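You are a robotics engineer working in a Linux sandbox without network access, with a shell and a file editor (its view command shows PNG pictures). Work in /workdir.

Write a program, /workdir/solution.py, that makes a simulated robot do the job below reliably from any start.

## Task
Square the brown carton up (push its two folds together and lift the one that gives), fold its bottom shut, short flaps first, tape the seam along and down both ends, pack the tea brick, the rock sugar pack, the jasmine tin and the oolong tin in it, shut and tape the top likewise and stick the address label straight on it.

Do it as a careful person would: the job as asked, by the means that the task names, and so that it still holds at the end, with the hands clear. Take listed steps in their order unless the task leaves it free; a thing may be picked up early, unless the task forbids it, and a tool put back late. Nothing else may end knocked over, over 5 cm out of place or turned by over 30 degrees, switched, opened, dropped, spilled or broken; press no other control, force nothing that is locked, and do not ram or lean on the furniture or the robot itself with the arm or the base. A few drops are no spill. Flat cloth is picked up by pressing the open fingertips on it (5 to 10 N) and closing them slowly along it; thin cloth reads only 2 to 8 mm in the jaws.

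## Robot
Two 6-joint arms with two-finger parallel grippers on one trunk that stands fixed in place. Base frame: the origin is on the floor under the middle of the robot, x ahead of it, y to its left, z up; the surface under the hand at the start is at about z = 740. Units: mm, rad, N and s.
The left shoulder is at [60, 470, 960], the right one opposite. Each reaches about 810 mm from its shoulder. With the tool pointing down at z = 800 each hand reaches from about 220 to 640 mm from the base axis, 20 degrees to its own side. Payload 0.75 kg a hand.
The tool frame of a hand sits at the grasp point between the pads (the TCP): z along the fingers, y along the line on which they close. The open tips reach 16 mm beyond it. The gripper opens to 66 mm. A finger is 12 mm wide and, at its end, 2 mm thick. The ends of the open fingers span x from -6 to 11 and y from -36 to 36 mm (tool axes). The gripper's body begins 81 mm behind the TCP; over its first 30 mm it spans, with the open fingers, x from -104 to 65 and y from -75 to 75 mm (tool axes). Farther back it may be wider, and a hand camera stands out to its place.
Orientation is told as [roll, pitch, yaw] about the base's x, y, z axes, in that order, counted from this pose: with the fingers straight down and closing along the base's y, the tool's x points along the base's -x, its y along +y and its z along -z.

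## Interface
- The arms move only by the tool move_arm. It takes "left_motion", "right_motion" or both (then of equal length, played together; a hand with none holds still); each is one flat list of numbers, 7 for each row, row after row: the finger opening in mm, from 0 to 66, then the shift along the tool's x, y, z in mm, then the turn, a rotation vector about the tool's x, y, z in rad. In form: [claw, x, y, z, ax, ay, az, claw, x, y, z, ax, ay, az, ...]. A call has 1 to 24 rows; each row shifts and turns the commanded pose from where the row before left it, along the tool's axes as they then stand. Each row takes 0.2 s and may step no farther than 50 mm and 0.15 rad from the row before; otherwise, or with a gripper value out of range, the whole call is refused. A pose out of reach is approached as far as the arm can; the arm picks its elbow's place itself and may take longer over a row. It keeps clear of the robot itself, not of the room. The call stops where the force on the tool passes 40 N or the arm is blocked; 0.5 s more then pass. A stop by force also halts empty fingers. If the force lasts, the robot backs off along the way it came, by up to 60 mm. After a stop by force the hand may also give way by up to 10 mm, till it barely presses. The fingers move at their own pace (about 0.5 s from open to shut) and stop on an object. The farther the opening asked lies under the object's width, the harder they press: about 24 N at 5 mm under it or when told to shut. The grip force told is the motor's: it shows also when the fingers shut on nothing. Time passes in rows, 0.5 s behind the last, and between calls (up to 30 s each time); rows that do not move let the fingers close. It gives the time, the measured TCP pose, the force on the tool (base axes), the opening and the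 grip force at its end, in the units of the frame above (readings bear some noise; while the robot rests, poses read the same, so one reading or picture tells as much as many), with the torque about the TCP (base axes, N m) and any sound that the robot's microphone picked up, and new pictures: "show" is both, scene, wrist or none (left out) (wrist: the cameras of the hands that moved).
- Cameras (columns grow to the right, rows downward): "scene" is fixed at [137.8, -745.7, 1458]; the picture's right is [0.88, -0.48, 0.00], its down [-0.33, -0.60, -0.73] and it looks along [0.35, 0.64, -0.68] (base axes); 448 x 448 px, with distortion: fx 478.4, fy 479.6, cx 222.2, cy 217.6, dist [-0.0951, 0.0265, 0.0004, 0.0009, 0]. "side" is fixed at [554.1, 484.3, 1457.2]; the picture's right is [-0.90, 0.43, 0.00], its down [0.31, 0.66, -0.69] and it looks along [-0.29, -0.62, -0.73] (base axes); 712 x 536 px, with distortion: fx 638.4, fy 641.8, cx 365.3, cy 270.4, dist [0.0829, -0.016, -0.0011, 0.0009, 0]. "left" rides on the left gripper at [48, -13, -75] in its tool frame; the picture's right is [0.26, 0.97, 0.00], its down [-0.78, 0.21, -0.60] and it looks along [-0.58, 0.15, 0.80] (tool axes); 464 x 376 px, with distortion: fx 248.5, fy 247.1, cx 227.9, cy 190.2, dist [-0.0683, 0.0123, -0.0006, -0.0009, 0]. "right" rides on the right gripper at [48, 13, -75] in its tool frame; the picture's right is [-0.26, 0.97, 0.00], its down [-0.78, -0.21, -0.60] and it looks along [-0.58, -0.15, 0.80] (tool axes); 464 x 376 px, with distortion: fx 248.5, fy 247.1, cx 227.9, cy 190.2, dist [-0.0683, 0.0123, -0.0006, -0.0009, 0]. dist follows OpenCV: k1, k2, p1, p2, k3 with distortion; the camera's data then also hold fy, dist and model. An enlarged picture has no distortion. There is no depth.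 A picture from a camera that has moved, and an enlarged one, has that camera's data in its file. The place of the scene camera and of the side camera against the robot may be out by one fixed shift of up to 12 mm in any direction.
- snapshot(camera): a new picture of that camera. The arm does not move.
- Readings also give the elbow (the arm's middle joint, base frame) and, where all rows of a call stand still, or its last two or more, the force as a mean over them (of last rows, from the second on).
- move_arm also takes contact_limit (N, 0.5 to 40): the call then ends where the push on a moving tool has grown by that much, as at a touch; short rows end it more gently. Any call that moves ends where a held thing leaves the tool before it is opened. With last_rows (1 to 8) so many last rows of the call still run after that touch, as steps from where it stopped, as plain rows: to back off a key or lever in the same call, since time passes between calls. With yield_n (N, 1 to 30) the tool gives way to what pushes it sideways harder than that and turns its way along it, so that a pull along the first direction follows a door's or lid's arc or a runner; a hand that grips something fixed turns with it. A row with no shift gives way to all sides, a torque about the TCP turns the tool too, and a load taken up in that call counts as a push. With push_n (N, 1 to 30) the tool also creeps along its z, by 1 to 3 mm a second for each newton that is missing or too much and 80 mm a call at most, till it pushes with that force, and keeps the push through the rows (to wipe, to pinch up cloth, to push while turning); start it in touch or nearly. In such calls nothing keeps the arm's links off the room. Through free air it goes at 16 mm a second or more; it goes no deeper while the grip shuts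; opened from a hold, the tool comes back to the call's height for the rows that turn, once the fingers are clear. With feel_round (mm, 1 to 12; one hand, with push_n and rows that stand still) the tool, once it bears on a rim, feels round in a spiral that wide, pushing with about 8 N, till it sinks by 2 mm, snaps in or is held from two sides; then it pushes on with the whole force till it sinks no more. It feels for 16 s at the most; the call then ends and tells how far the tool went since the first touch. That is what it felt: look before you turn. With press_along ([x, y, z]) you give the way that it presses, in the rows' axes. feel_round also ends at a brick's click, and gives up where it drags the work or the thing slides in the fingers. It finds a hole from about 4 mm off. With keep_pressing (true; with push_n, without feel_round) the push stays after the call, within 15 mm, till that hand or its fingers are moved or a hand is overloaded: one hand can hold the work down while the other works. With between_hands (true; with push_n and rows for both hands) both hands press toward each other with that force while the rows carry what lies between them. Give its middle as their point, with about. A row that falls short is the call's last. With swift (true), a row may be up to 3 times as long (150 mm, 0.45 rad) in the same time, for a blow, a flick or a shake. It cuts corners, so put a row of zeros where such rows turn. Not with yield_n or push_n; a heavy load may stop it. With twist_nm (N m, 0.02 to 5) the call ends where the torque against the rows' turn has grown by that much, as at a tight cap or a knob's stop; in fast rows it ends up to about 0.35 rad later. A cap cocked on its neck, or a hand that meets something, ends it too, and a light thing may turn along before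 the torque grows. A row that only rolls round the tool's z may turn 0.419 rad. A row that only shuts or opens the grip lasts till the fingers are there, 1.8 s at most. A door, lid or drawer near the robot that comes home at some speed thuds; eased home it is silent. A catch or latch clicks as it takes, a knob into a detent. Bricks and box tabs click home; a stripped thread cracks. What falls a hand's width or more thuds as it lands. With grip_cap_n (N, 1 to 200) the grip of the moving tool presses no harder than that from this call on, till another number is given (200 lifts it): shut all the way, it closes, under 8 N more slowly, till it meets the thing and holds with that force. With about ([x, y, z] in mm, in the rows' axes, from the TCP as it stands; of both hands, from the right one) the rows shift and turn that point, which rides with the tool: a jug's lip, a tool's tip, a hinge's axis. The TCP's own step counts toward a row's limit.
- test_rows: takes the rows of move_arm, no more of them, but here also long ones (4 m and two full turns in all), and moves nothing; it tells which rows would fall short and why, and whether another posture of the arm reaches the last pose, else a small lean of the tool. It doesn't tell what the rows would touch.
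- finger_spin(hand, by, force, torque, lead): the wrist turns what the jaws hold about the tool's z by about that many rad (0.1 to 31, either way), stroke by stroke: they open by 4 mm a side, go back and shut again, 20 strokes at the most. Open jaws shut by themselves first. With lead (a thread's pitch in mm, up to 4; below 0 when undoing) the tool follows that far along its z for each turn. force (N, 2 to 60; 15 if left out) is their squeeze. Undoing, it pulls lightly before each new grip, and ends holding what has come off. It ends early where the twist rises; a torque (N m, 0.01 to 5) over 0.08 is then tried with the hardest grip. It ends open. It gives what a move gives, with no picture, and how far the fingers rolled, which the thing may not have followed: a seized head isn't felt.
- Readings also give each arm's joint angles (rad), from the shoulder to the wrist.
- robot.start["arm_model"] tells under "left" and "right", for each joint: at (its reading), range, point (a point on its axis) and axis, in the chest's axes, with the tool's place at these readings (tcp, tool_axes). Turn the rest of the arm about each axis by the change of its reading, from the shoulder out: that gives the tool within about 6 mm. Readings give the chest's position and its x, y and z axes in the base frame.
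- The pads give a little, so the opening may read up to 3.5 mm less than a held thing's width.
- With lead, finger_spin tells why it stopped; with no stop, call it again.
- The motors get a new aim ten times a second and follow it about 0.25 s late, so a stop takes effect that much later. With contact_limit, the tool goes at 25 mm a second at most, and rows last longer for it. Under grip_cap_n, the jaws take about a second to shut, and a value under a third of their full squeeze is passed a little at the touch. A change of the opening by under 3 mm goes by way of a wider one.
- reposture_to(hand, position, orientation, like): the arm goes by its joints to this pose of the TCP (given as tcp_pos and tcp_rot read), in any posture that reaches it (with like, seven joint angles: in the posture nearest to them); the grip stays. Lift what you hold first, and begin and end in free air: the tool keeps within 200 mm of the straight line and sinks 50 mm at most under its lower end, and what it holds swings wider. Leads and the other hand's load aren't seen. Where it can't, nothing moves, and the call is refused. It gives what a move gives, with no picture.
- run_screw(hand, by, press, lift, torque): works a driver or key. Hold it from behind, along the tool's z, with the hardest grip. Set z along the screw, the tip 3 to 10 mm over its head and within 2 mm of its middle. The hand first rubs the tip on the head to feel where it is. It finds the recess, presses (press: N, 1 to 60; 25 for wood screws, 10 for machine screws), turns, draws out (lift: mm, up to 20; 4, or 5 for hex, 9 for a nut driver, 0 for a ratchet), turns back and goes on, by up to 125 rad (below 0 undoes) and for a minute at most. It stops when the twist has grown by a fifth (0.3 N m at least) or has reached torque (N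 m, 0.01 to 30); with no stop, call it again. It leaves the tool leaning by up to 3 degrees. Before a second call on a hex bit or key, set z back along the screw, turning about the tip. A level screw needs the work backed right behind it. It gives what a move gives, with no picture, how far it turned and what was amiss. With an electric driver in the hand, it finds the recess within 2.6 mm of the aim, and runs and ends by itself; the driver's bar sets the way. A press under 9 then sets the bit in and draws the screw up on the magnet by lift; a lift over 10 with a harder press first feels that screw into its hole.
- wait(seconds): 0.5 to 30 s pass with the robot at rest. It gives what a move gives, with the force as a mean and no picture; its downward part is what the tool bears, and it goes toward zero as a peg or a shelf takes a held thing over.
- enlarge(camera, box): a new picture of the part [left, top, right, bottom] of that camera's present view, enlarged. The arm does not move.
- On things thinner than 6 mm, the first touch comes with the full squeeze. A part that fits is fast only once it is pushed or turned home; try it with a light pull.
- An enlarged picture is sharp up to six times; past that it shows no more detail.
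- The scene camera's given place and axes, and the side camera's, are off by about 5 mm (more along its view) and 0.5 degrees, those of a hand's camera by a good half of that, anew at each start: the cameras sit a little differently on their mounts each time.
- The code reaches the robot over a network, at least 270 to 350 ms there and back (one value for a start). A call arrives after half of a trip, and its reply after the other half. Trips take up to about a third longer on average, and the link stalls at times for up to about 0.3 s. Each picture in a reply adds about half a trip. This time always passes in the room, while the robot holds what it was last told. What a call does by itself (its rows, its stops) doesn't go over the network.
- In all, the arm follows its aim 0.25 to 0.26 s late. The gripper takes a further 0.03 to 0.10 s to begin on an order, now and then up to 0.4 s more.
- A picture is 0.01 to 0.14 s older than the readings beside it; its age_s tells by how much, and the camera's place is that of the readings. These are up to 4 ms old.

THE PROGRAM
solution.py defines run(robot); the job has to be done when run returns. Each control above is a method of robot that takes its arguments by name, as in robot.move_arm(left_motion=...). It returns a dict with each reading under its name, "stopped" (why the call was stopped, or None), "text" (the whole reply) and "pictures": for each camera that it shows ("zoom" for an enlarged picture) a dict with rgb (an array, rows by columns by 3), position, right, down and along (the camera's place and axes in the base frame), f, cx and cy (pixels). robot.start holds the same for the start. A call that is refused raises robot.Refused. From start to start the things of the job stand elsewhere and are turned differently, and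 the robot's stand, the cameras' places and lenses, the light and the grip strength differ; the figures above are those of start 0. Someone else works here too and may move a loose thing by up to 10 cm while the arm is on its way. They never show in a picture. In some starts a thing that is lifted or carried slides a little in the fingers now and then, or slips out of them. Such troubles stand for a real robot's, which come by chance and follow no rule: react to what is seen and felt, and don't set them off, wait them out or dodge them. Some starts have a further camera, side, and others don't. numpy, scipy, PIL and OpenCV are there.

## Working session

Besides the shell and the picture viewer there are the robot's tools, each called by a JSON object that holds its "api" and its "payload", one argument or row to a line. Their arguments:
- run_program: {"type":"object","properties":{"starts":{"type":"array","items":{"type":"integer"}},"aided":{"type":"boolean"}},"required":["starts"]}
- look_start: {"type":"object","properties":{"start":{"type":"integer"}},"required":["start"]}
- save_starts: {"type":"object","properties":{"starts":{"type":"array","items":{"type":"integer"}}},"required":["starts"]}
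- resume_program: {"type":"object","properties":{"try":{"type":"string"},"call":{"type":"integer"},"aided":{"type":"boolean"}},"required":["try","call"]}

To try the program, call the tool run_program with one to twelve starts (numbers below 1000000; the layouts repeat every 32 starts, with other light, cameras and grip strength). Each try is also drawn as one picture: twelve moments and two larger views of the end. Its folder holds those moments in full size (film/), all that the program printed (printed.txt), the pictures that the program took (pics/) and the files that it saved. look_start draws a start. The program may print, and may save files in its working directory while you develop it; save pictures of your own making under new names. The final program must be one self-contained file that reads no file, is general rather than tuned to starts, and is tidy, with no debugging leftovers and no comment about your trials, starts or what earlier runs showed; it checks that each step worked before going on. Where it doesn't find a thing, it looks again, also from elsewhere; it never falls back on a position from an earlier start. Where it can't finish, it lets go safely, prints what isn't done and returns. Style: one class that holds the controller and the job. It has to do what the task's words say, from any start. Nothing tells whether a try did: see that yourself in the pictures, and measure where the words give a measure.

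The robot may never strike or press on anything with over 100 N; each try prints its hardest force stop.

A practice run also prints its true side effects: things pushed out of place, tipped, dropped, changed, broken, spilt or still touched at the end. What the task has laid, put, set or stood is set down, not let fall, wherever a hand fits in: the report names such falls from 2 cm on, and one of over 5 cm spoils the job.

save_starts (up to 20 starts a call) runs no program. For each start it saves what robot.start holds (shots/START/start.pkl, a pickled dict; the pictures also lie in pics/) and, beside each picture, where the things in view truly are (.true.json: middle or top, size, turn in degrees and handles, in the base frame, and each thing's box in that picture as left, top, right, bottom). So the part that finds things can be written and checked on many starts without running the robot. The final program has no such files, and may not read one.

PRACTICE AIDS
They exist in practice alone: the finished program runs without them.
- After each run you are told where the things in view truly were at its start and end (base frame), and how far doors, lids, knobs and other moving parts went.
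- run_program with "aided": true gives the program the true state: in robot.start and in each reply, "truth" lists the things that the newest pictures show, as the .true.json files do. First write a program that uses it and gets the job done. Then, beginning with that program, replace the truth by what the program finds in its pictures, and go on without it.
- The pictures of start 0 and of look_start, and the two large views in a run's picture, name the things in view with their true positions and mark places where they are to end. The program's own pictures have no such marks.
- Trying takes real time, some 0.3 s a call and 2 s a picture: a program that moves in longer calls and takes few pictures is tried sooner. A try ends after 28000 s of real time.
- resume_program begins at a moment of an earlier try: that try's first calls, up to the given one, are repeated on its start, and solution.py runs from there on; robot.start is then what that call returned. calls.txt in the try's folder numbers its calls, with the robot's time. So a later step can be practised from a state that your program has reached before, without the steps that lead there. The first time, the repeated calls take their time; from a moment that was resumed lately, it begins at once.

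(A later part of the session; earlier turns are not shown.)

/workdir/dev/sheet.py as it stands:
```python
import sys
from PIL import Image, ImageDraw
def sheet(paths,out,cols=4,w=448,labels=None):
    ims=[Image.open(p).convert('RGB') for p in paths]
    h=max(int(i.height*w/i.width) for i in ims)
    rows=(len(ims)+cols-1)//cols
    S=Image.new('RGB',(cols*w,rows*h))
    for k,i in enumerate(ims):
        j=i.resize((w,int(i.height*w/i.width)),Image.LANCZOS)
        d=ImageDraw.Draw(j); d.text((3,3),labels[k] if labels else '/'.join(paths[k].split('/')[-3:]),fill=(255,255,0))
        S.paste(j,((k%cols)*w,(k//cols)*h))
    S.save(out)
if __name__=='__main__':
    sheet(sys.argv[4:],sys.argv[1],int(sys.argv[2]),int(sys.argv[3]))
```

```bash
cd /workdir && for s in 22 1; do echo "=== $s"; grep -n -E "====|seat|Once more|!!|spot tape|fetch|JUMP" runs/105_start$s/log.txt | cut -c1-170 | tail -32; done; ls runs/105_start22; sed -n 1,3p runs/105_start22/calls.txt
```

```text
=== 22
44:==== 4 shutting the bottom
88:==== 5 taping the bottom
91:178 spot tape gun 3 [ 388. -506.   -6.] 0.56 err [ 2. -5.] yaw 0 tilt 0
92:183 spot tape gun 3 [ 387. -506.   -6.] 0.63 err [ 1. -5.] yaw 0 tilt 0
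93:190 seat [ 3.8 -7.7  4.8  6.7] 0.71 22.7 32.8
94:195 seat [ 2.6 -3.6  3.   1. ] 0.82 21.8 33.2
119:234 seat [ 2.8 -4.2  5.3  1.7] 0.8 21.8 33.4
120:238 seat [ 0.5 -2.3  2.7  0.8] 0.82 21.8 33.2
121:249 spot tape gun 3 [ 385. -521.    6.] 0.47 err [-0. -6.] yaw 0 tilt 0 | [ 395. -522.    9.] 0.20 err [10. -7.] yaw 3 tilt 0
126:==== 6 tipping the carton over
144:==== 7 standing it upright
150:==== 8 packing the goods
197:Once more, as the arm stopped: stopped in row 4 (left hand): the held thing left the tool; the commanded pose is now the measured one.
216:==== 9 shutting the top
260:==== 10 taping the top
263:574 spot tape gun 3 [ 387. -520.    7.] 0.74 err [ 2. -5.] yaw 1 tilt 0
264:579 spot tape gun 3 [ 385. -520.    6.] 0.60 err [ 0. -5.] yaw 0 tilt 0
265:584 seat [ 3.  -7.5  3.8  2.4] 0.85 22.0 33.3
266:Once more, as the tape gun is not in the hand.
269:602 spot tape gun 3 [ 672. -773.   42.] 0.74 err [-2. -7.] yaw 0 tilt 0 | [ 667. -771.   63.] 0.49 err [-7. -5.] yaw 21 tilt 0
270:605 spot tape gun 3 [ 669. -774.   42.] 0.77 err [-5. -8.] yaw -0 tilt 0 | [ 667. -772.   63.] 0.66 err [-7. -6.] yaw 21 tilt 0
271:Once more, as the tape gun is out of reach.
274:616 spot tape gun 3 [ 673. -774.   42.] 0.79 err [-1. -8.] yaw 0 tilt 0 | [ 672. -772.   56.] 0.43 err [-2. -6.] yaw 14 tilt 0
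275:Once more, as the tape gun is out of reach.
278:627 spot tape gun 3 [ 671. -774.   42.] 0.80 err [-3. -8.] yaw -0 tilt 0 | [ 670. -771.   57.] 0.35 err [-4. -5.] yaw 15 tilt 0
279:Once more, as the tape gun is out of reach.
282:638 spot tape gun 3 [ 672. -774.   42.] 0.78 err [-2. -8.] yaw 0 tilt 0 | [ 670. -771.   56.] 0.37 err [-4. -5.] yaw 14 tilt 0
283:Once more, as the tape gun is out of reach.
286:649 spot tape gun 3 [ 672. -774.   42.] 0.77 err [-2. -8.] yaw 0 tilt 0 | [ 670. -772.   56.] 0.41 err [-4. -6.] yaw 14 tilt 0
287:Once more, as the tape gun is out of reach.
290:660 spot tape gun 3 [ 672. -773.   42.] 0.84 err [-2. -7.] yaw 0 tilt 0 | [ 671. -770.   56.] 0.41 err [-3. -4.] yaw 14 tilt 0
291:!! step 10 taping the top: the tape gun is out of reach ['attempt', 'tape_once', 'take_gun', 'fetch_gun', 'move_fallen_gun', 'way_home']
=== 1
83:==== 5 taping the bottom
86:149 spot tape gun 3 [ 347. -559.    7.] 0.79 err [-7. -3.] yaw 0 tilt 0
87:155 spot tape gun 3 [ 347. -557.    7.] 0.68 err [-7. -1.] yaw 0 tilt 0
88:159 seat [ 3.7 -6.9  0.9  0.7] 0.81 21.8 33.3
89:164 seat [ 4.7 -8.4  0.9  0.8] 0.84 21.8 33.2
115:205 seat [ 8.5 -7.4  3.1  1.5] 0.79 21.8 33.2
116:209 seat [ 8.2 -7.5  3.3  1.5] 0.71 21.8 33.2
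117:219 spot tape gun 3 [ 343. -560.    7.] 0.70 err [-8. -1.] yaw 0 tilt 0 | [ 342. -557.    7.] 0.23 err [-9.  2.] yaw -0 tilt 0
122:==== 6 tipping the carton over
140:==== 7 standing it upright
146:==== 8 packing the goods
199:==== 9 shutting the top
243:==== 10 taping the top
246:491 spot tape gun 3 [ 344. -562.    8.] 0.79 err [-7. -3.] yaw 1 tilt 0
247:497 spot tape gun 3 [ 343. -561.    8.] 0.69 err [-8. -2.] yaw 1 tilt 0
248:501 seat [ 3.6 -5.7  0.6  0.1] 0.83 21.8 33.4
249:506 seat [ 4.4 -7.4  1.3  0.6] 0.84 21.8 33.1
274:546 seat [ 6.6 -7.3  6.4  2. ] 0.75 21.8 33.3
275:Once more, as the tape gun is not in the hand.
276:556 spot tape gun 3 [ 553. -792.  193.] 0.29 err [-17.  20.] yaw -13 tilt 176 | [ 557. -802.  188.] 0.36 err [-13.  10.] yaw -18 tilt 176
277:559 spot tape gun 3 [ 557. -801.  189.] 0.26 err [-13.  11.] yaw -17 tilt 176 | [ 573. -802.  188.] 0.22 err [ 3. 10.] yaw -18 tilt 176
278:Once more, as the tape gun is out of reach.
279:565 spot tape gun 3 [ 557. -802.  188.] 0.25 err [-13.  10.] yaw -18 tilt 176 | [ 571. -801.  188.] 0.22 err [ 1. 11.] yaw -18 tilt 176
280:Once more, as the tape gun is out of reach.
281:571 spot tape gun 3 [ 557. -803.  188.] 0.27 err [-13.   9.] yaw -18 tilt 176 | [ 572. -801.  188.] 0.22 err [ 2. 11.] yaw -18 tilt 176
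282:Once more, as the tape gun is out of reach.
283:577 spot tape gun 3 [ 556. -802.  189.] 0.26 err [-14.  10.] yaw -17 tilt 176 | [ 572. -803.  188.] 0.25 err [2. 9.] yaw -18 tilt 176
284:Once more, as the tape gun is out of reach.
285:583 spot tape gun 3 [ 557. -803.  188.] 0.23 err [-13.   9.] yaw -18 tilt 176 | [ 573. -802.  188.] 0.25 err [ 3. 10.] yaw -18 tilt 176
286:   fetch [ 572.7 -802.   187.8] True (np.float64(40.31743532692326), [array([ 319.1, -503.6,   27.7]), 52, 12, 180])
287:588 spot tape gun 3 [ 564. -803.  189.] 0.22 err [-6.  9.] yaw -17 tilt 176
288:!! step 10 taping the top: the tape gun was missed ['attempt', 'put_gun_back', 'fetch_gun', 'move_fallen_gun', 'grip_gun']
calls.txt
film
film.png
log.txt
pics
printed.txt
solution.py
st_0.pkl
st_1.pkl
st_2.pkl
st_3.pkl
st_4.pkl
st_5.pkl
st_6.pkl
st_7.pkl
st_8.pkl
st_9.pkl
st_fail.pkl
1 0.9 s reposture_to
2 1.9 s reposture_to
3 5.9 s move_arm
```

```bash
cd /workdir && for s in 14 16 26 2 31 18 13; do echo "=== $s"; grep -E "seat|Once more|!!|fetch" runs/105_start$s/log.txt | cut -c1-130; done
```

```text
=== 14
==== 1 fetching the far goods
157 seat [-0.7 -0.6  1.5  0.9] 0.87 21.8 20.1
162 seat [-0.7  0.8 -4.4  0.4] 0.92 21.8 20.3
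199 seat [ 2.4 -0.8 -0.4  2.2] 0.86 21.8 20.0
203 seat [1.1 2.3 1.3 2. ] 0.79 21.8 19.6
Once more, as the oolong tin has been moved.
521 seat [ 0.4 -0.5  0.8  0.9] 0.91 21.8 20.3
526 seat [ 1.6 -1.2 -2.6  0.7] 0.9 21.8 19.8
Once more, as the tape broke off.
569 seat [4.7 0.5 0.7 2.9] 0.89 22.1 19.9
573 seat [ 5.2 -1.7  1.2  2.9] 0.87 22.1 19.9
632 seat [ 3.3 -0.3  7.   2.6] 0.82 22.1 19.8
636 seat [ 1.3 -2.6  4.   1.2] 0.72 21.8 20.0
=== 16
==== 1 fetching the far goods
213 seat [-0.6 -1.6 -0.4 -0.4] 0.84 21.7 33.0
218 seat [ 0.2 -3.  -0.2 -0.7] 0.87 21.7 33.2
260 seat [ 2.3 -2.3  3.8  0.1] 0.81 21.7 33.4
264 seat [ 0.6 -4.8  1.2  0.4] 0.77 21.7 32.8
Once more, as the arm stopped: stopped in row 4 (right hand): the held thing left the tool; the commanded pose is now the measured
607 seat [ 0.3 -0.9 -0.4 -0.7] 0.84 21.7 33.2
612 seat [ 0.7 -0.4 -1.  -1.2] 0.88 21.7 32.9
653 seat [ 2.6 -1.7  2.3  0.3] 0.83 21.7 32.4
657 seat [ 9.2 -2.8  3.2  2. ] 0.75 21.7 33.0
=== 26
==== 1 fetching the far goods
Once more, as the arm stopped: left hand out of reach, approached as far as the arm can: row 16 (row 16: the arm would meet the ro
174 seat [-0.2 -1.1  1.5  0.1] 0.84 21.8 30.9
179 seat [-0.7  2.3 -0.3 -1. ] 0.9 21.8 30.9
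216 seat [1.3 1.3 5.5 1. ] 0.83 21.8 30.8
220 seat [ 0.1 -2.6  2.1  1. ] 0.72 21.8 31.1
Once more, as the jasmine tin has been moved.
Once more, as the arm stopped: right hand out of reach, approached as far as the arm can: row 1 (row 1: the arm would meet the rob
Once more, as the arm stopped: right hand out of reach, approached as far as the arm can: row 1 (row 1: the arm would meet the rob
Once more, as the arm stopped: right hand out of reach, approached as far as the arm can: row 1 (row 1: the arm would meet the rob
566 seat [-0.2 -1.2  1.3  1.6] 0.86 22.1 31.2
571 seat [-0.9  2.2 -1.4 -0.9] 0.89 21.8 31.0
610 seat [0.6 1.9 3.7 1. ] 0.83 21.8 30.9
614 seat [6.1 4.7 6.1 1.1] 0.74 21.8 30.9
=== 2
==== 1 fetching the far goods
Once more, as the arm stopped: stopped in row 5 (left hand): the force on the tool passed its limit at 40 N (the readings are from
Once more, as the arm stopped: stopped in row 4 (left hand): the force on the tool passed its limit at 40 N (the readings are from
Once more, as the fold did not come up.
226 seat [-0.2 -0.5  1.1  3.3] 0.86 22.4 32.8
231 seat [ 1.6 -0.7  0.1  0.1] 0.78 21.8 33.0
271 seat [ 3.2 -0.6  4.9  1.5] 0.79 21.8 33.0
275 seat [ 0.4 -1.2  1.2  0.8] 0.75 21.8 32.8
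608 seat [-0.2  0.7 -0.5 -0.4] 0.8 21.8 32.6
613 seat [ 0.4 -1.4  0.7 -0.2] 0.85 21.8 33.0
658 seat [ 3.4 -2.6  8.5  2.1] 0.79 21.8 32.5
662 seat [ 0.5 -2.8  3.3  1. ] 0.71 21.8 33.0
=== 31
==== 1 fetching the far goods
Once more, as the left hand has nowhere to go.
Once more, as the left hand has nowhere to go.
Once more, as the left hand has nowhere to go.
Once more, as the fold did not come up.
285 seat [ 0.4 -4.1  1.7  0.3] 0.86 21.7 32.9
290 seat [-1.3 -0.4 -0.8 -1.2] 0.89 21.7 32.5
331 seat [ 1.9 -1.5  3.4  0.1] 0.81 21.7 33.1
335 seat [-0.1 -4.8  1.5  0.3] 0.78 21.7 33.3
Once more, as the arm stopped: stopped in row 4 (right hand): the held thing left the tool; the commanded pose is now the measured
666 seat [ 1.4 -3.4  2.1  0.4] 0.86 21.7 32.7
671 seat [ 1.3 -0.9 -0.3 -1. ] 0.83 21.7 33.2
709 seat [ 2.  -1.4  2.9  0.9] 0.82 22.0 33.0
713 seat [ 0.9 -2.9  1.5  0.3] 0.82 21.7 33.3
=== 18
==== 1 fetching the far goods
161 seat [0.6 0.1 0.1 1.5] 0.79 21.9 33.2
166 seat [ 3.7  1.1 -2.7 -0.4] 0.78 21.9 32.8
209 seat [4.8 0.4 3.1 1.9] 0.77 21.9 33.1
213 seat [ 7.4 -0.5  9.2  3.6] 0.51 21.9 33.3
Once more, as the arm stopped: stopped in row 9 (left hand): the held thing left the tool; the commanded pose is now the measured 
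558 seat [-0.3 -0.6  0.1  0.7] 0.8 21.9 32.6
563 seat [ 7.3  4.  -7.3 -0.7] 0.87 21.9 33.2
606 seat [ 8.2  2.8 -5.5  2.1] 0.81 21.9 33.1
610 seat [ 7.5  2.  -5.7  2. ] 0.68 21.9 32.7
=== 13
==== 1 fetching the far goods
207 seat [ 1.1 -4.8  1.7  0.1] 0.86 21.8 33.1
Once more, as the arm stopped: stopped in row 12 (right hand): the held thing left the tool; the commanded pose is now the measure
   fetch [ 400.7 -582.6   21. ] False (np.float64(8.725903315805681), [array([ 476.9, -530.2,   23.8]), 0, 12, 180])
245 seat [ 2.5 -6.7  2.2  0.5] 0.84 21.8 33.1
250 seat [ 2.4 -4.4  0.4 -0.4] 0.9 21.8 32.7
290 seat [ 4.9 -5.7  5.7  1.1] 0.8 21.8 32.2
294 seat [ 2.9 -7.2  2.4  0.8] 0.84 21.8 33.1
Once more, as the arm stopped: stopped in row 6 (left hand): the held thing left the tool; the commanded pose is now the measured 
564 seat [ 2.4 -5.6  2.3  0.8] 0.84 21.8 33.2
569 seat [ 2.9 -6.1  1.8  0.3] 0.87 21.8 32.5
610 seat [14. -0. -0.  0.] 0.57 21.8 32.6
614 seat [ 6.8 -6.1  4.   1.4] 0.81 21.8 33.3
```

```bash
cd /workdir && sed -n 580,596p runs/105_start22/calls.txt; echo; sed -n 538,552p runs/105_start1/calls.txt; echo; sed -n 203,216p runs/105_start13/calls.txt; grep -h "slip\|drop\|fell" runs/105_start*/printed.txt | head; ls runs/105_start22/pics | tail -60 | head -40
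```

```text
580 1169.7 s move_arm
581 1170.7 s move_arm
582 1172.2 s move_arm
583 1173.9 s move_arm
584 1174.2 s snapshot
585 1180.3 s move_arm
586 1182.9 s move_arm
587 1186.8 s move_arm
588 1188.8 s reposture_to
589 1189.7 s reposture_to
590 1190.7 s reposture_to
591 1191.9 s move_arm
592 1193.1 s move_arm
593 1195.1 s reposture_to
594 1200.7 s move_arm
595 1202.3 s move_arm
596 1202.5 s snapshot

538 1174.3 s move_arm
539 1175.5 s move_arm
540 1177.7 s move_arm
541 1179.0 s move_arm
542 1180.4 s move_arm
543 1185.9 s move_arm
544 1187.8 s move_arm
545 1189.8 s move_arm
546 1190.2 s snapshot
547 1195.2 s move_arm
548 1197.9 s move_arm
549 1200.5 s reposture_to
550 1202.9 s move_arm
551 1204.0 s reposture_to
552 1205.0 s reposture_to

203 498.0 s move_arm
204 499.5 s move_arm
205 500.6 s move_arm
206 502.3 s move_arm
207 502.7 s snapshot
208 506.3 s move_arm
209 507.4 s reposture_to
210 508.5 s reposture_to
211 509.8 s move_arm
212 515.4 s move_arm
213 518.1 s move_arm
214 518.5 s snapshot
215 519.0 s snapshot
216 519.6 s snapshot
149 !! drop 1 the tape gun is out of reach
169 !! drop 1 the tape gun has been moved
665_scene.json
665_scene.png
666_side.json
666_side.png
667_scene.json
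667_scene.png
668_side.json
668_side.png
669_right.json
669_right.png
674_left.json
674_left.png
675_right.json
675_right.png
676_scene.json
676_scene.png
677_side.json
677_side.png
678_scene.json
678_scene.png
679_side.json
679_side.png
680_right.json
680_right.png
685_left.json
685_left.png
686_right.json
686_right.png
687_scene.json
687_scene.png
688_side.json
688_side.png
689_scene.json
689_scene.png
690_side.json
690_side.png
691_right.json
691_right.png
696_left.json
696_left.png
```

```bash
cd /workdir && sed -n 62,66p src/b_vision.py >/dev/null; grep -n "GUN_FLAT =" -A8 src/b_vision.py; grep -E "====|fell|fetch|spot tape|Once|!!" runs/105_start9/log.txt | tail -22 | cut -c1-200; grep -E "====|fell|fetch|spot tape|Once|!!" runs/105_start5/log.txt | tail -14 | cut -c1-200; ls runs/105_start9/pics/*.png | tail -8; ls runs/105_start1/pics/*.png | tail -8
```

```text
114:GUN_FLAT = gun_model(np.zeros(3), np.eye(3),
115-                     [((-60, -11, 0), (76, 11, 44)), ((76, -30, 0), (186, 81, 58)), ((186, -46, 0), (248, 0, 56))],
116-                     on_edge=False, grip=GUN_GRIP, width=21, gap=44)
117-GUN_ON_EDGE = gun_model(np.array([0, -29, 32]), turn(Y, -21) @ turn(X, -90),
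118-                        [((-60, -15, 0), (76, 15, 70)), ((76, -29, 0), (185, 29, 130)), ((185, -29, 90), (232, 29, 162))],
119-                        on_edge=True, grip=np.array([131, -2, 92]), width=53, gap=WIDE)
120-MODELS = {
121-    'tape gun': [GUN_FLAT, GUN_ON_EDGE],
122-    'board': [thing(
   fetch [ 440.5 -736.7   88.4] True (np.float64(31.196479027848863), [array([ 356.9, -574.2,   36.8]), 52, 26, 180])
87 spot tape gun 3 [ 439. -735.   88.] 0.49 err [-8.  4.] yaw -0 tilt 90
100 spot tape gun 3 [ 379. -646.   13.] 0.72 err [-7.  4.] yaw 0 tilt 0 | [ 378. -644.   11.] 0.28 err [-8.  6.] yaw -2 tilt 0
103 spot tape gun 3 [ 380. -647.   13.] 0.74 err [-6.  3.] yaw 0 tilt 0 | [ 378. -643.   11.] 0.28 err [-8.  7.] yaw -2 tilt 0
!! ok 0 (array([ 473., -612.,  769.]), 13.0, 0) [[386.0, -650.0, 769.0]] [ 393.4 -623.    15.8]
==== drop 1
106 spot tape gun 3 [ 380. -647.   13.] 0.74 err [-6.  3.] yaw 0 tilt 0
110 spot tape gun 3 [ 379. -649.   13.] 0.68 err [-7.  1.] yaw 0 tilt 0
   fell (array([ 384., -492.,  767.]), 160.0, 176) [[465.0, -541.0, 761.0]]
128 spot tape gun 3 [ 452. -540.  159.] 0.23 err [-13.   1.] yaw -1 tilt 176 | [ 445. -520.  149.] 0.11 err [-20.  21.] yaw -11 tilt 176
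131 spot tape gun 3 None 0.10  | [ 453. -539.  159.] 0.18 err [-12.   2.] yaw -1 tilt 176
   fetch [ 452.9 -538.7  159.1] True (np.float64(31.196479027849172), [array([ 356.9, -574.2,   36.8]), 52, 26, 180])
138 spot tape gun 3 [ 434. -527.  158.] 0.24 err [-31.  14.] yaw -2 tilt 176
Once more, as the tape gun has been moved.
145 spot tape gun 3 [ 460. -528.  142.] 0.22 err [-5. 13.] yaw -18 tilt 176 | [ 428. -525.  155.] 0.33 err [-37.  16.] yaw -5 tilt 176
   fetch [ 428.4 -524.8  155.1] True (np.float64(31.196479027849172), [array([ 356.9, -574.2,   36.8]), 52, 26, 180])
151 spot tape gun 3 [ 433. -527.  156.] 0.24 err [-32.  14.] yaw -4 tilt 176
Once more, as the tape gun was missed.
164 spot tape gun 3 [ 460. -527.  142.] 0.23 err [-5. 14.] yaw -18 tilt 176 | [ 427. -524.  155.] 0.34 err [-38.  17.] yaw -5 tilt 176
   fetch [ 427.  -524.3  155. ] True (np.float64(31.196479027849172), [array([ 356.9, -574.2,   36.8]), 52, 26, 180])
169 spot tape gun 3 [ 414. -519.  157.] 0.21 err [-51.  22.] yaw -3 tilt 176
!! drop 1 the tape gun has been moved
95 spot tape gun 3 [ 347. -500.  315.] 0.57 err [ 2. -1.] yaw 1 tilt 0
105 spot tape gun 3 [ 463. -564.   28.] 0.61 err [ 2. -2.] yaw 0 tilt 0 | [ 464. -559.   29.] 0.27 err [3. 3.] yaw 1 tilt 0
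!! ok 0 (array([ 535., -503.,  769.]), 28.0, 0) [[461.0, -562.0, 769.0]] [ 461.9 -559.5   28.7]
==== drop 1
108 spot tape gun 3 [ 462. -564.   28.] 0.66 err [ 1. -2.] yaw 0 tilt 0
114 spot tape gun 3 [ 464. -563.   28.] 0.58 err [ 3. -1.] yaw 0 tilt 0
   fell (array([ 574., -686.,  769.]), 106.0, 0) [[616.0, -771.0, 769.0]]
134 spot tape gun 3 [ 619. -771.  106.] 0.81 err [ 3. -0.] yaw 0 tilt 0 | [ 613. -756.  124.] 0.29 err [-3. 15.] yaw 18 tilt 0
137 spot tape gun 3 [ 620. -771.  106.] 0.87 err [ 4. -0.] yaw 0 tilt 0 | [ 616. -769.  120.] 0.43 err [0. 2.] yaw 14 tilt 0
Once more, as the tape gun is out of reach.
143 spot tape gun 3 [ 620. -771.  106.] 0.80 err [ 4. -0.] yaw 0 tilt 0 | [ 616. -769.  120.] 0.43 err [0. 2.] yaw 14 tilt 0
Once more, as the tape gun is out of reach.
149 spot tape gun 3 [ 621. -772.  106.] 0.81 err [ 5. -1.] yaw 0 tilt 0 | [ 617. -769.  121.] 0.46 err [1. 2.] yaw 15 tilt 0
!! drop 1 the tape gun is out of reach
runs/105_start9/pics/192_right.png
runs/105_start9/pics/195_right.png
runs/105_start9/pics/196_scene.png
runs/105_start9/pics/197_side.png
runs/105_start9/pics/198_scene.png
runs/105_start9/pics/199_right.png
runs/105_start9/pics/200_left.png
runs/105_start9/pics/201_side.png
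runs/105_start1/pics/623_right.png
runs/105_start1/pics/626_right.png
runs/105_start1/pics/627_scene.png
runs/105_start1/pics/628_side.png
runs/105_start1/pics/637_scene.png
runs/105_start1/pics/638_right.png
runs/105_start1/pics/639_left.png
runs/105_start1/pics/640_side.png
```

```bash
cd /workdir && ls runs/105_start9/pics/*.png | sed -n '55,90p' | xargs -n1 basename | tr '\n' ' '; python3 dev/sheet.py tmp/o.png 3 1500 runs/105_start9/pics/192_right.png runs/105_start9/pics/195_right.png runs/105_start9/pics/198_scene.png runs/105_start1/pics/623_right.png runs/105_start1/pics/626_right.png runs/105_start1/pics/637_scene.png; cat tmp/off.py; cat tmp/dry.py
```

```text
126_scene.png 127_side.png 128_right.png 129_scene.png 130_side.png 131_right.png 133_right.png 134_scene.png 135_side.png 141_right.png 152_scene.png 153_scene.png 154_side.png 155_right.png 156_scene.png 157_side.png 158_right.png 164_right.png 165_scene.png 166_side.png 171_scene.png 172_side.png 173_right.png 177_right.png 178_scene.png 179_side.png 190_scene.png 191_side.png 192_right.png 195_right.png 196_scene.png 197_side.png 198_scene.png 199_right.png 200_left.png 201_side.png import sys,time,pickle,json,glob,os; sys.path.insert(0,'tmp')
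os.system('cat src/[a-x]_*.py > tmp/core.py')
from core import *
np.set_printoptions(precision=1,suppress=True,linewidth=200)
def load(n,s,tag):
    c,d,r,T=pickle.load(open(f'runs/{n:03d}_start{s}/st_{tag}.pkl','rb')); j=Packer.__new__(Packer); j.__dict__.update(d); j.reading=r; j.T=T; return j
def draw(v,shapes=(),z=1.0,gain=1.3):
    im=cv2.resize((v.rgb*gain).clip(0,255).astype(np.uint8),None,fx=z,fy=z,interpolation=cv2.INTER_CUBIC)
    for parts in shapes:
        for p in outline(v,parts)[1]: cv2.circle(im,tuple(((p+.5)*z*8-4).astype(int)),6,(0,255,0),-1,shift=3)
    return im
def sheet(ims,cols,out='tmp/o.png'):
    h,w=max(i.shape[0] for i in ims),max(i.shape[1] for i in ims); S=np.zeros((-(-len(ims)//cols)*h,cols*w,3),np.uint8)
    for k,i in enumerate(ims): S[k//cols*h:k//cols*h+i.shape[0],k%cols*w:k%cols*w+i.shape[1]]=i; cv2.putText(S,str(k),(k%cols*w+3,k//cols*h+14),0,.5,(255,255,0))
    cv2.imwrite(out,S[...,::-1])
def pic_view(j,path,s,flipped=False):
    from PIL import Image
    d=json.load(open(path[:-4]+'.json')); d['rgb']=np.array(Image.open(path).convert('RGB')); name=path.split('_')[-1][:-4]
    v=make_view(d); v.camera=name
    if name in HANDS:
        st=pickle.load(open(f'shots/{s%32}/start.pkl','rb')); A0=Rotation.from_euler('xyz',st[name+'_tcp_rot']).as_matrix()@DOWN; v0=make_view(st['pictures'][name])
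        A=v.told[1]@v0.told[1].T@A0; p=v.told[0]-A@A0.T@(v0.told[0]-st[name+'_tcp_pos'])
        v.tool=p,A; v.joints=inverse(name,p,A,flipped)[0]
    j.locate(v); v.warmth,v.masks=colour_masks(v.rgb,np.median(j.cameras[name].tints or [PLAIN_TINT],0)); return v
from off import *
import traceback
LAY2=pickle.load(open('tmp/lay2.pkl','rb'))
import core; core.print=lambda *a,**k: LOGS.append(' '.join(map(str,a)))
LOGS=[]
class Null:
    calls=0
    def __getattr__(s,k): return lambda *a,**k:None
class Dry(Packer):
    def __init__(s,n):
        s.arms={h:SimpleNamespace(offset=np.zeros(6),shift=np.zeros(3),gap=WIDE,load=EMPTY,goal=PARKED[h],trim=np.zeros(6),force=np.zeros(3),ordered=PARKED[h]) for h in HANDS}
        s.places,s.obstacles,s.sounds,s.homes,s.fallen,s.lane={}, {}, [], {}, set(), 4.0; s.models={k:m[0] for k,m in MODELS.items()}; s.robot=Null(); s.fixed=['scene']
        s.carton=SimpleNamespace(lying=True,sealed=False,shear=0.0,flaps=[0]*4); s.random=np.random.default_rng(0)
        P,s.edge=LAY2[n]; s.note_flat(P['carton'])
        for k in P:
            if k!='carton': s.note(k,P[k])
        s.homes=dict(s.places); s.worst={}; s.stage=''; s.held=set(); s.log=[]; s.setup()
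    def setup(s): pass
    def told_joints(s,h): return s.arms[h].goal
    def order(s,h,q,f): return q
    def play(s,tracks,**o):
        for h,t in tracks.items():
            a=s.arms[h]; Q=np.vstack([np.linspace(p,q,3)[1:] for p,q in zip([a.ordered]+list(t[:-1]),t)]); a.ordered=t[-1]
            c,r=s.spheres(h,Q); fn=sys._getframe(); names=[]
            while fn: names.append(fn.f_code.co_name); fn=fn.f_back
            st=[n for n in names if n not in('play','move','go','shift','grip','park','touch_down','grasp','look_at','look_from')]
            st=st[0] if st[0]!='travel' else 'travel/'+st[1]
            for k,b in list(s.obstacles.items())+[('body',ROBOT_BODY)]:
                if k!='carton' and k not in s.held:
                    d=min((distance_to(x,c)-r).min() for x in b); key=(st,h[0],k); s.worst[key]=min(s.worst.get(key,99),d)
            key=(st,h[0],'joint'); s.worst[key]=min(s.worst.get(key,99),(joint_room(Q).min()+.1)*100)
            key=(st,h[0],'reach'); s.worst[key]=min(s.worst.get(key,99),(UPPER_ARM+FOREARM-np.linalg.norm(forward(h,Q)[3]-SHOULDER[h],axis=1)).min())
            key=(st,h[0],'base'); s.worst[key]=min(s.worst.get(key,99),np.linalg.norm((forward(h,Q)[3]-SHOULDER[h])[:,:2],axis=1).min()-175)
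        (c,r),(c2,r2)=[s.spheres(h,s.arms[h].goal) for h in HANDS]; key=(st,'','arms'); s.worst[key]=min(s.worst.get(key,99),(cdist(c,c2)-r[:,None]-r2).min())
    def settle(s,*a,**k): pass
    def opening(s,h): return 3
    def touch_down(s,h,pose,f): s.go(h,pose); return 0
    def see_flat(s): s.park(); return s.places['carton']
    def see_carton(s,hands=HANDS,states=()):
        if hands: s.park(*hands)
    def why(s,h,poses,gap=None,flipped=None):
        for p in poses:
            q,sl=s.solve(h,p[0],p[1],flipped); c,r=s.spheres(h,q,gap)
            D={k:min((distance_to(x,c)-r).min() for x in b) for k,b in list(s.obstacles.items())+[('body',ROBOT_BODY)]}; D['table']=(c[:,2]-r).min()-TABLE
            c2,r2=s.spheres(OTHER[h],s.arms[OTHER[h]].goal); D['other']=(cdist(c,c2)-r[:,None]-r2).min()
            print(p[0].round(),q.round(2).tolist(),'slack %.0f jr %.2f base %.0f'%(sl,joint_room(q),np.linalg.norm((forward(h,q)[3]-SHOULDER[h])[:2])),{k:round(v) for k,v in D.items() if v<25})
    def rep(s,*a): pass
    def gun_rep(s,*a): pass
    def true_place(s,*a): return ''
    def true_flat(s): return np.zeros(3)
    def see(s,n): return s.places[n]
    def see_again(s,n,v): return np.zeros(3)
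    def snap(s,*a): return []
    def reposture(s,h): s.arms[h].ordered=s.arms[h].goal
    def tr(s,*a): pass
    def show(s,lim=8): return '; '.join('%s %s %s %.0f'%(*k,v) for k,v in s.worst.items() if v<lim)
def each(f,starts=range(32),lim=8,cls=Dry):
    from multiprocessing import Pool
    global _one
    def _one(n):
        LOGS.clear(); j=cls(n); t=time.time(); e=''
        try: e=f(j) or ''
        except Trouble as x: e='!! %s @%s'%(x,[fr.name for fr in traceback.extract_tb(x.__traceback__)][2:5])
        return '%d %s | %s'%(n,e,j.show(lim))
    _one.__qualname__='_one'
    with Pool(2) as p:
        for r in p.imap(_one,starts): print(r)
```

View /workdir/tmp/o.png

```text
read_image /workdir/tmp/o.png failed: ret.returncode=1, ret.stderr=b'convert: the picture is 4500x3000 pixels; each side may be at most 4096\n'
```

```bash
cd /workdir && python3 dev/sheet.py tmp/o.png 3 500 runs/105_start9/pics/155_right.png runs/105_start9/pics/158_right.png runs/105_start9/pics/164_right.png runs/105_start1/pics/623_right.png runs/105_start1/pics/626_right.png runs/105_start9/pics/131_right.png; cat tmp/d10.py tmp/d13.py
```

```text
from dry import *
class D(Dry):
    def opening(s,h): return s.models['tape gun'].width
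    def see_gun_in_hand(s): s.hold('right','tape gun',*by_tip(np.zeros(3),rotation(np.radians([0,SEAT,0]))@ON_GUN,GUN_GRIP)); s.held={'tape gun'}
    def roll(s,*p): s.go('right',*p,step=8); return True
    def meet_wall(s,side,up,angle,dip=0.0):
        s.roll(s.rolling((side*(END+ROLLER+14),up,angle,dip))); s.roll(s.rolling((side*(END+ROLLER),up,angle,dip))); return side*(END+ROLLER)
    def play(s,tracks,**o):
        if 'right' in tracks and s.arms['right'].load.name and sys._getframe(3).f_code.co_name=='roll':
            c,r=s.spheres('right',np.array(tracks['right'])); s.low=min(getattr(s,'low',99),(c[...,2]-r).min()-TABLE)
        super().play(tracks,**o)
SEAT=float(sys.argv[1]); sealed=int(sys.argv[2])
def f(j):
    for g in GOODS:
        if j.places[g][1]<40 or sealed: j.obstacles.pop(g)
    j.carton.sealed=bool(sealed); j.homes['carton']=j.work_place(); j.note_carton(j.homes['carton']+OFF,lying=False,flaps=SPRUNG)
    j.tape_once(); j.lay_gun_down()
    return '%s %s ret %.0f %s low %.0f'%(j.places['carton'],' '.join(l.strip() for l in LOGS).replace('np.float64',''),*j.left_room[:2],j.low)
OFF=np.array(eval(sys.argv[3])) if len(sys.argv)>3 else np.zeros(3)
each(f,starts=range(0,32,int(sys.argv[4]) if len(sys.argv)>4 else 1),cls=D,lim=5)
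from dry import *
class D(Dry):
    def opening(s,h): return s.models['tape gun'].width
rng=np.random.default_rng(1)
def f(j):
    n=j.n; rng=np.random.default_rng(n); out=[]
    j.homes['carton']=j.work_place(); j.note_carton(j.homes['carton'],lying=False,flaps=SPRUNG)
    edge=n%2
    while 1:
        j.models['tape gun']=MODELS['tape gun'][edge]; p=np.array([rng.uniform(300,560),rng.uniform(-720,-330),rng.uniform(-180,180)])
        pts=np.vstack([placed(grid(*b,(3,3,2)),p) for b in j.models['tape gun'].boxes])
        if j.free_around(pts,('tape gun',))>5 and pts[:,0].min()>j.edge-20: break
    j.note('tape gun',p); j.fallen.add('tape gun')
    for k in range(6):
        m=j.models['tape gun']; p=j.places['tape gun']
        if not m.on_edge and not apart(p,j.homes['tape gun'],35,25): return ' '.join(out)
        try: j.move_fallen_gun()
        except Trouble as t: return ' '.join(out)+' !! %s %s %s %.0f'%(t,p.round(),m.on_edge,j.left_room[0])
        r,c=j.left_room[:2]; w=j.left_room[2]; out.append('%s%s>%.0f ov%d'%('E' if m.on_edge else 'F',p.round(),r,c[1]))
        if m.on_edge and np.linalg.norm(w[8][0]-w[11][0])>5:
            j.models['tape gun']=GUN_FLAT; q=j.places['tape gun']; j.note('tape gun',np.r_[placed(Y*-61,q)[:2],q[2]-21])
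    return '!! many '+' '.join(out)
class D2(D):
    def __init__(s,n): super().__init__(n); s.n=n
each(f,cls=D2,lim=-50)
```

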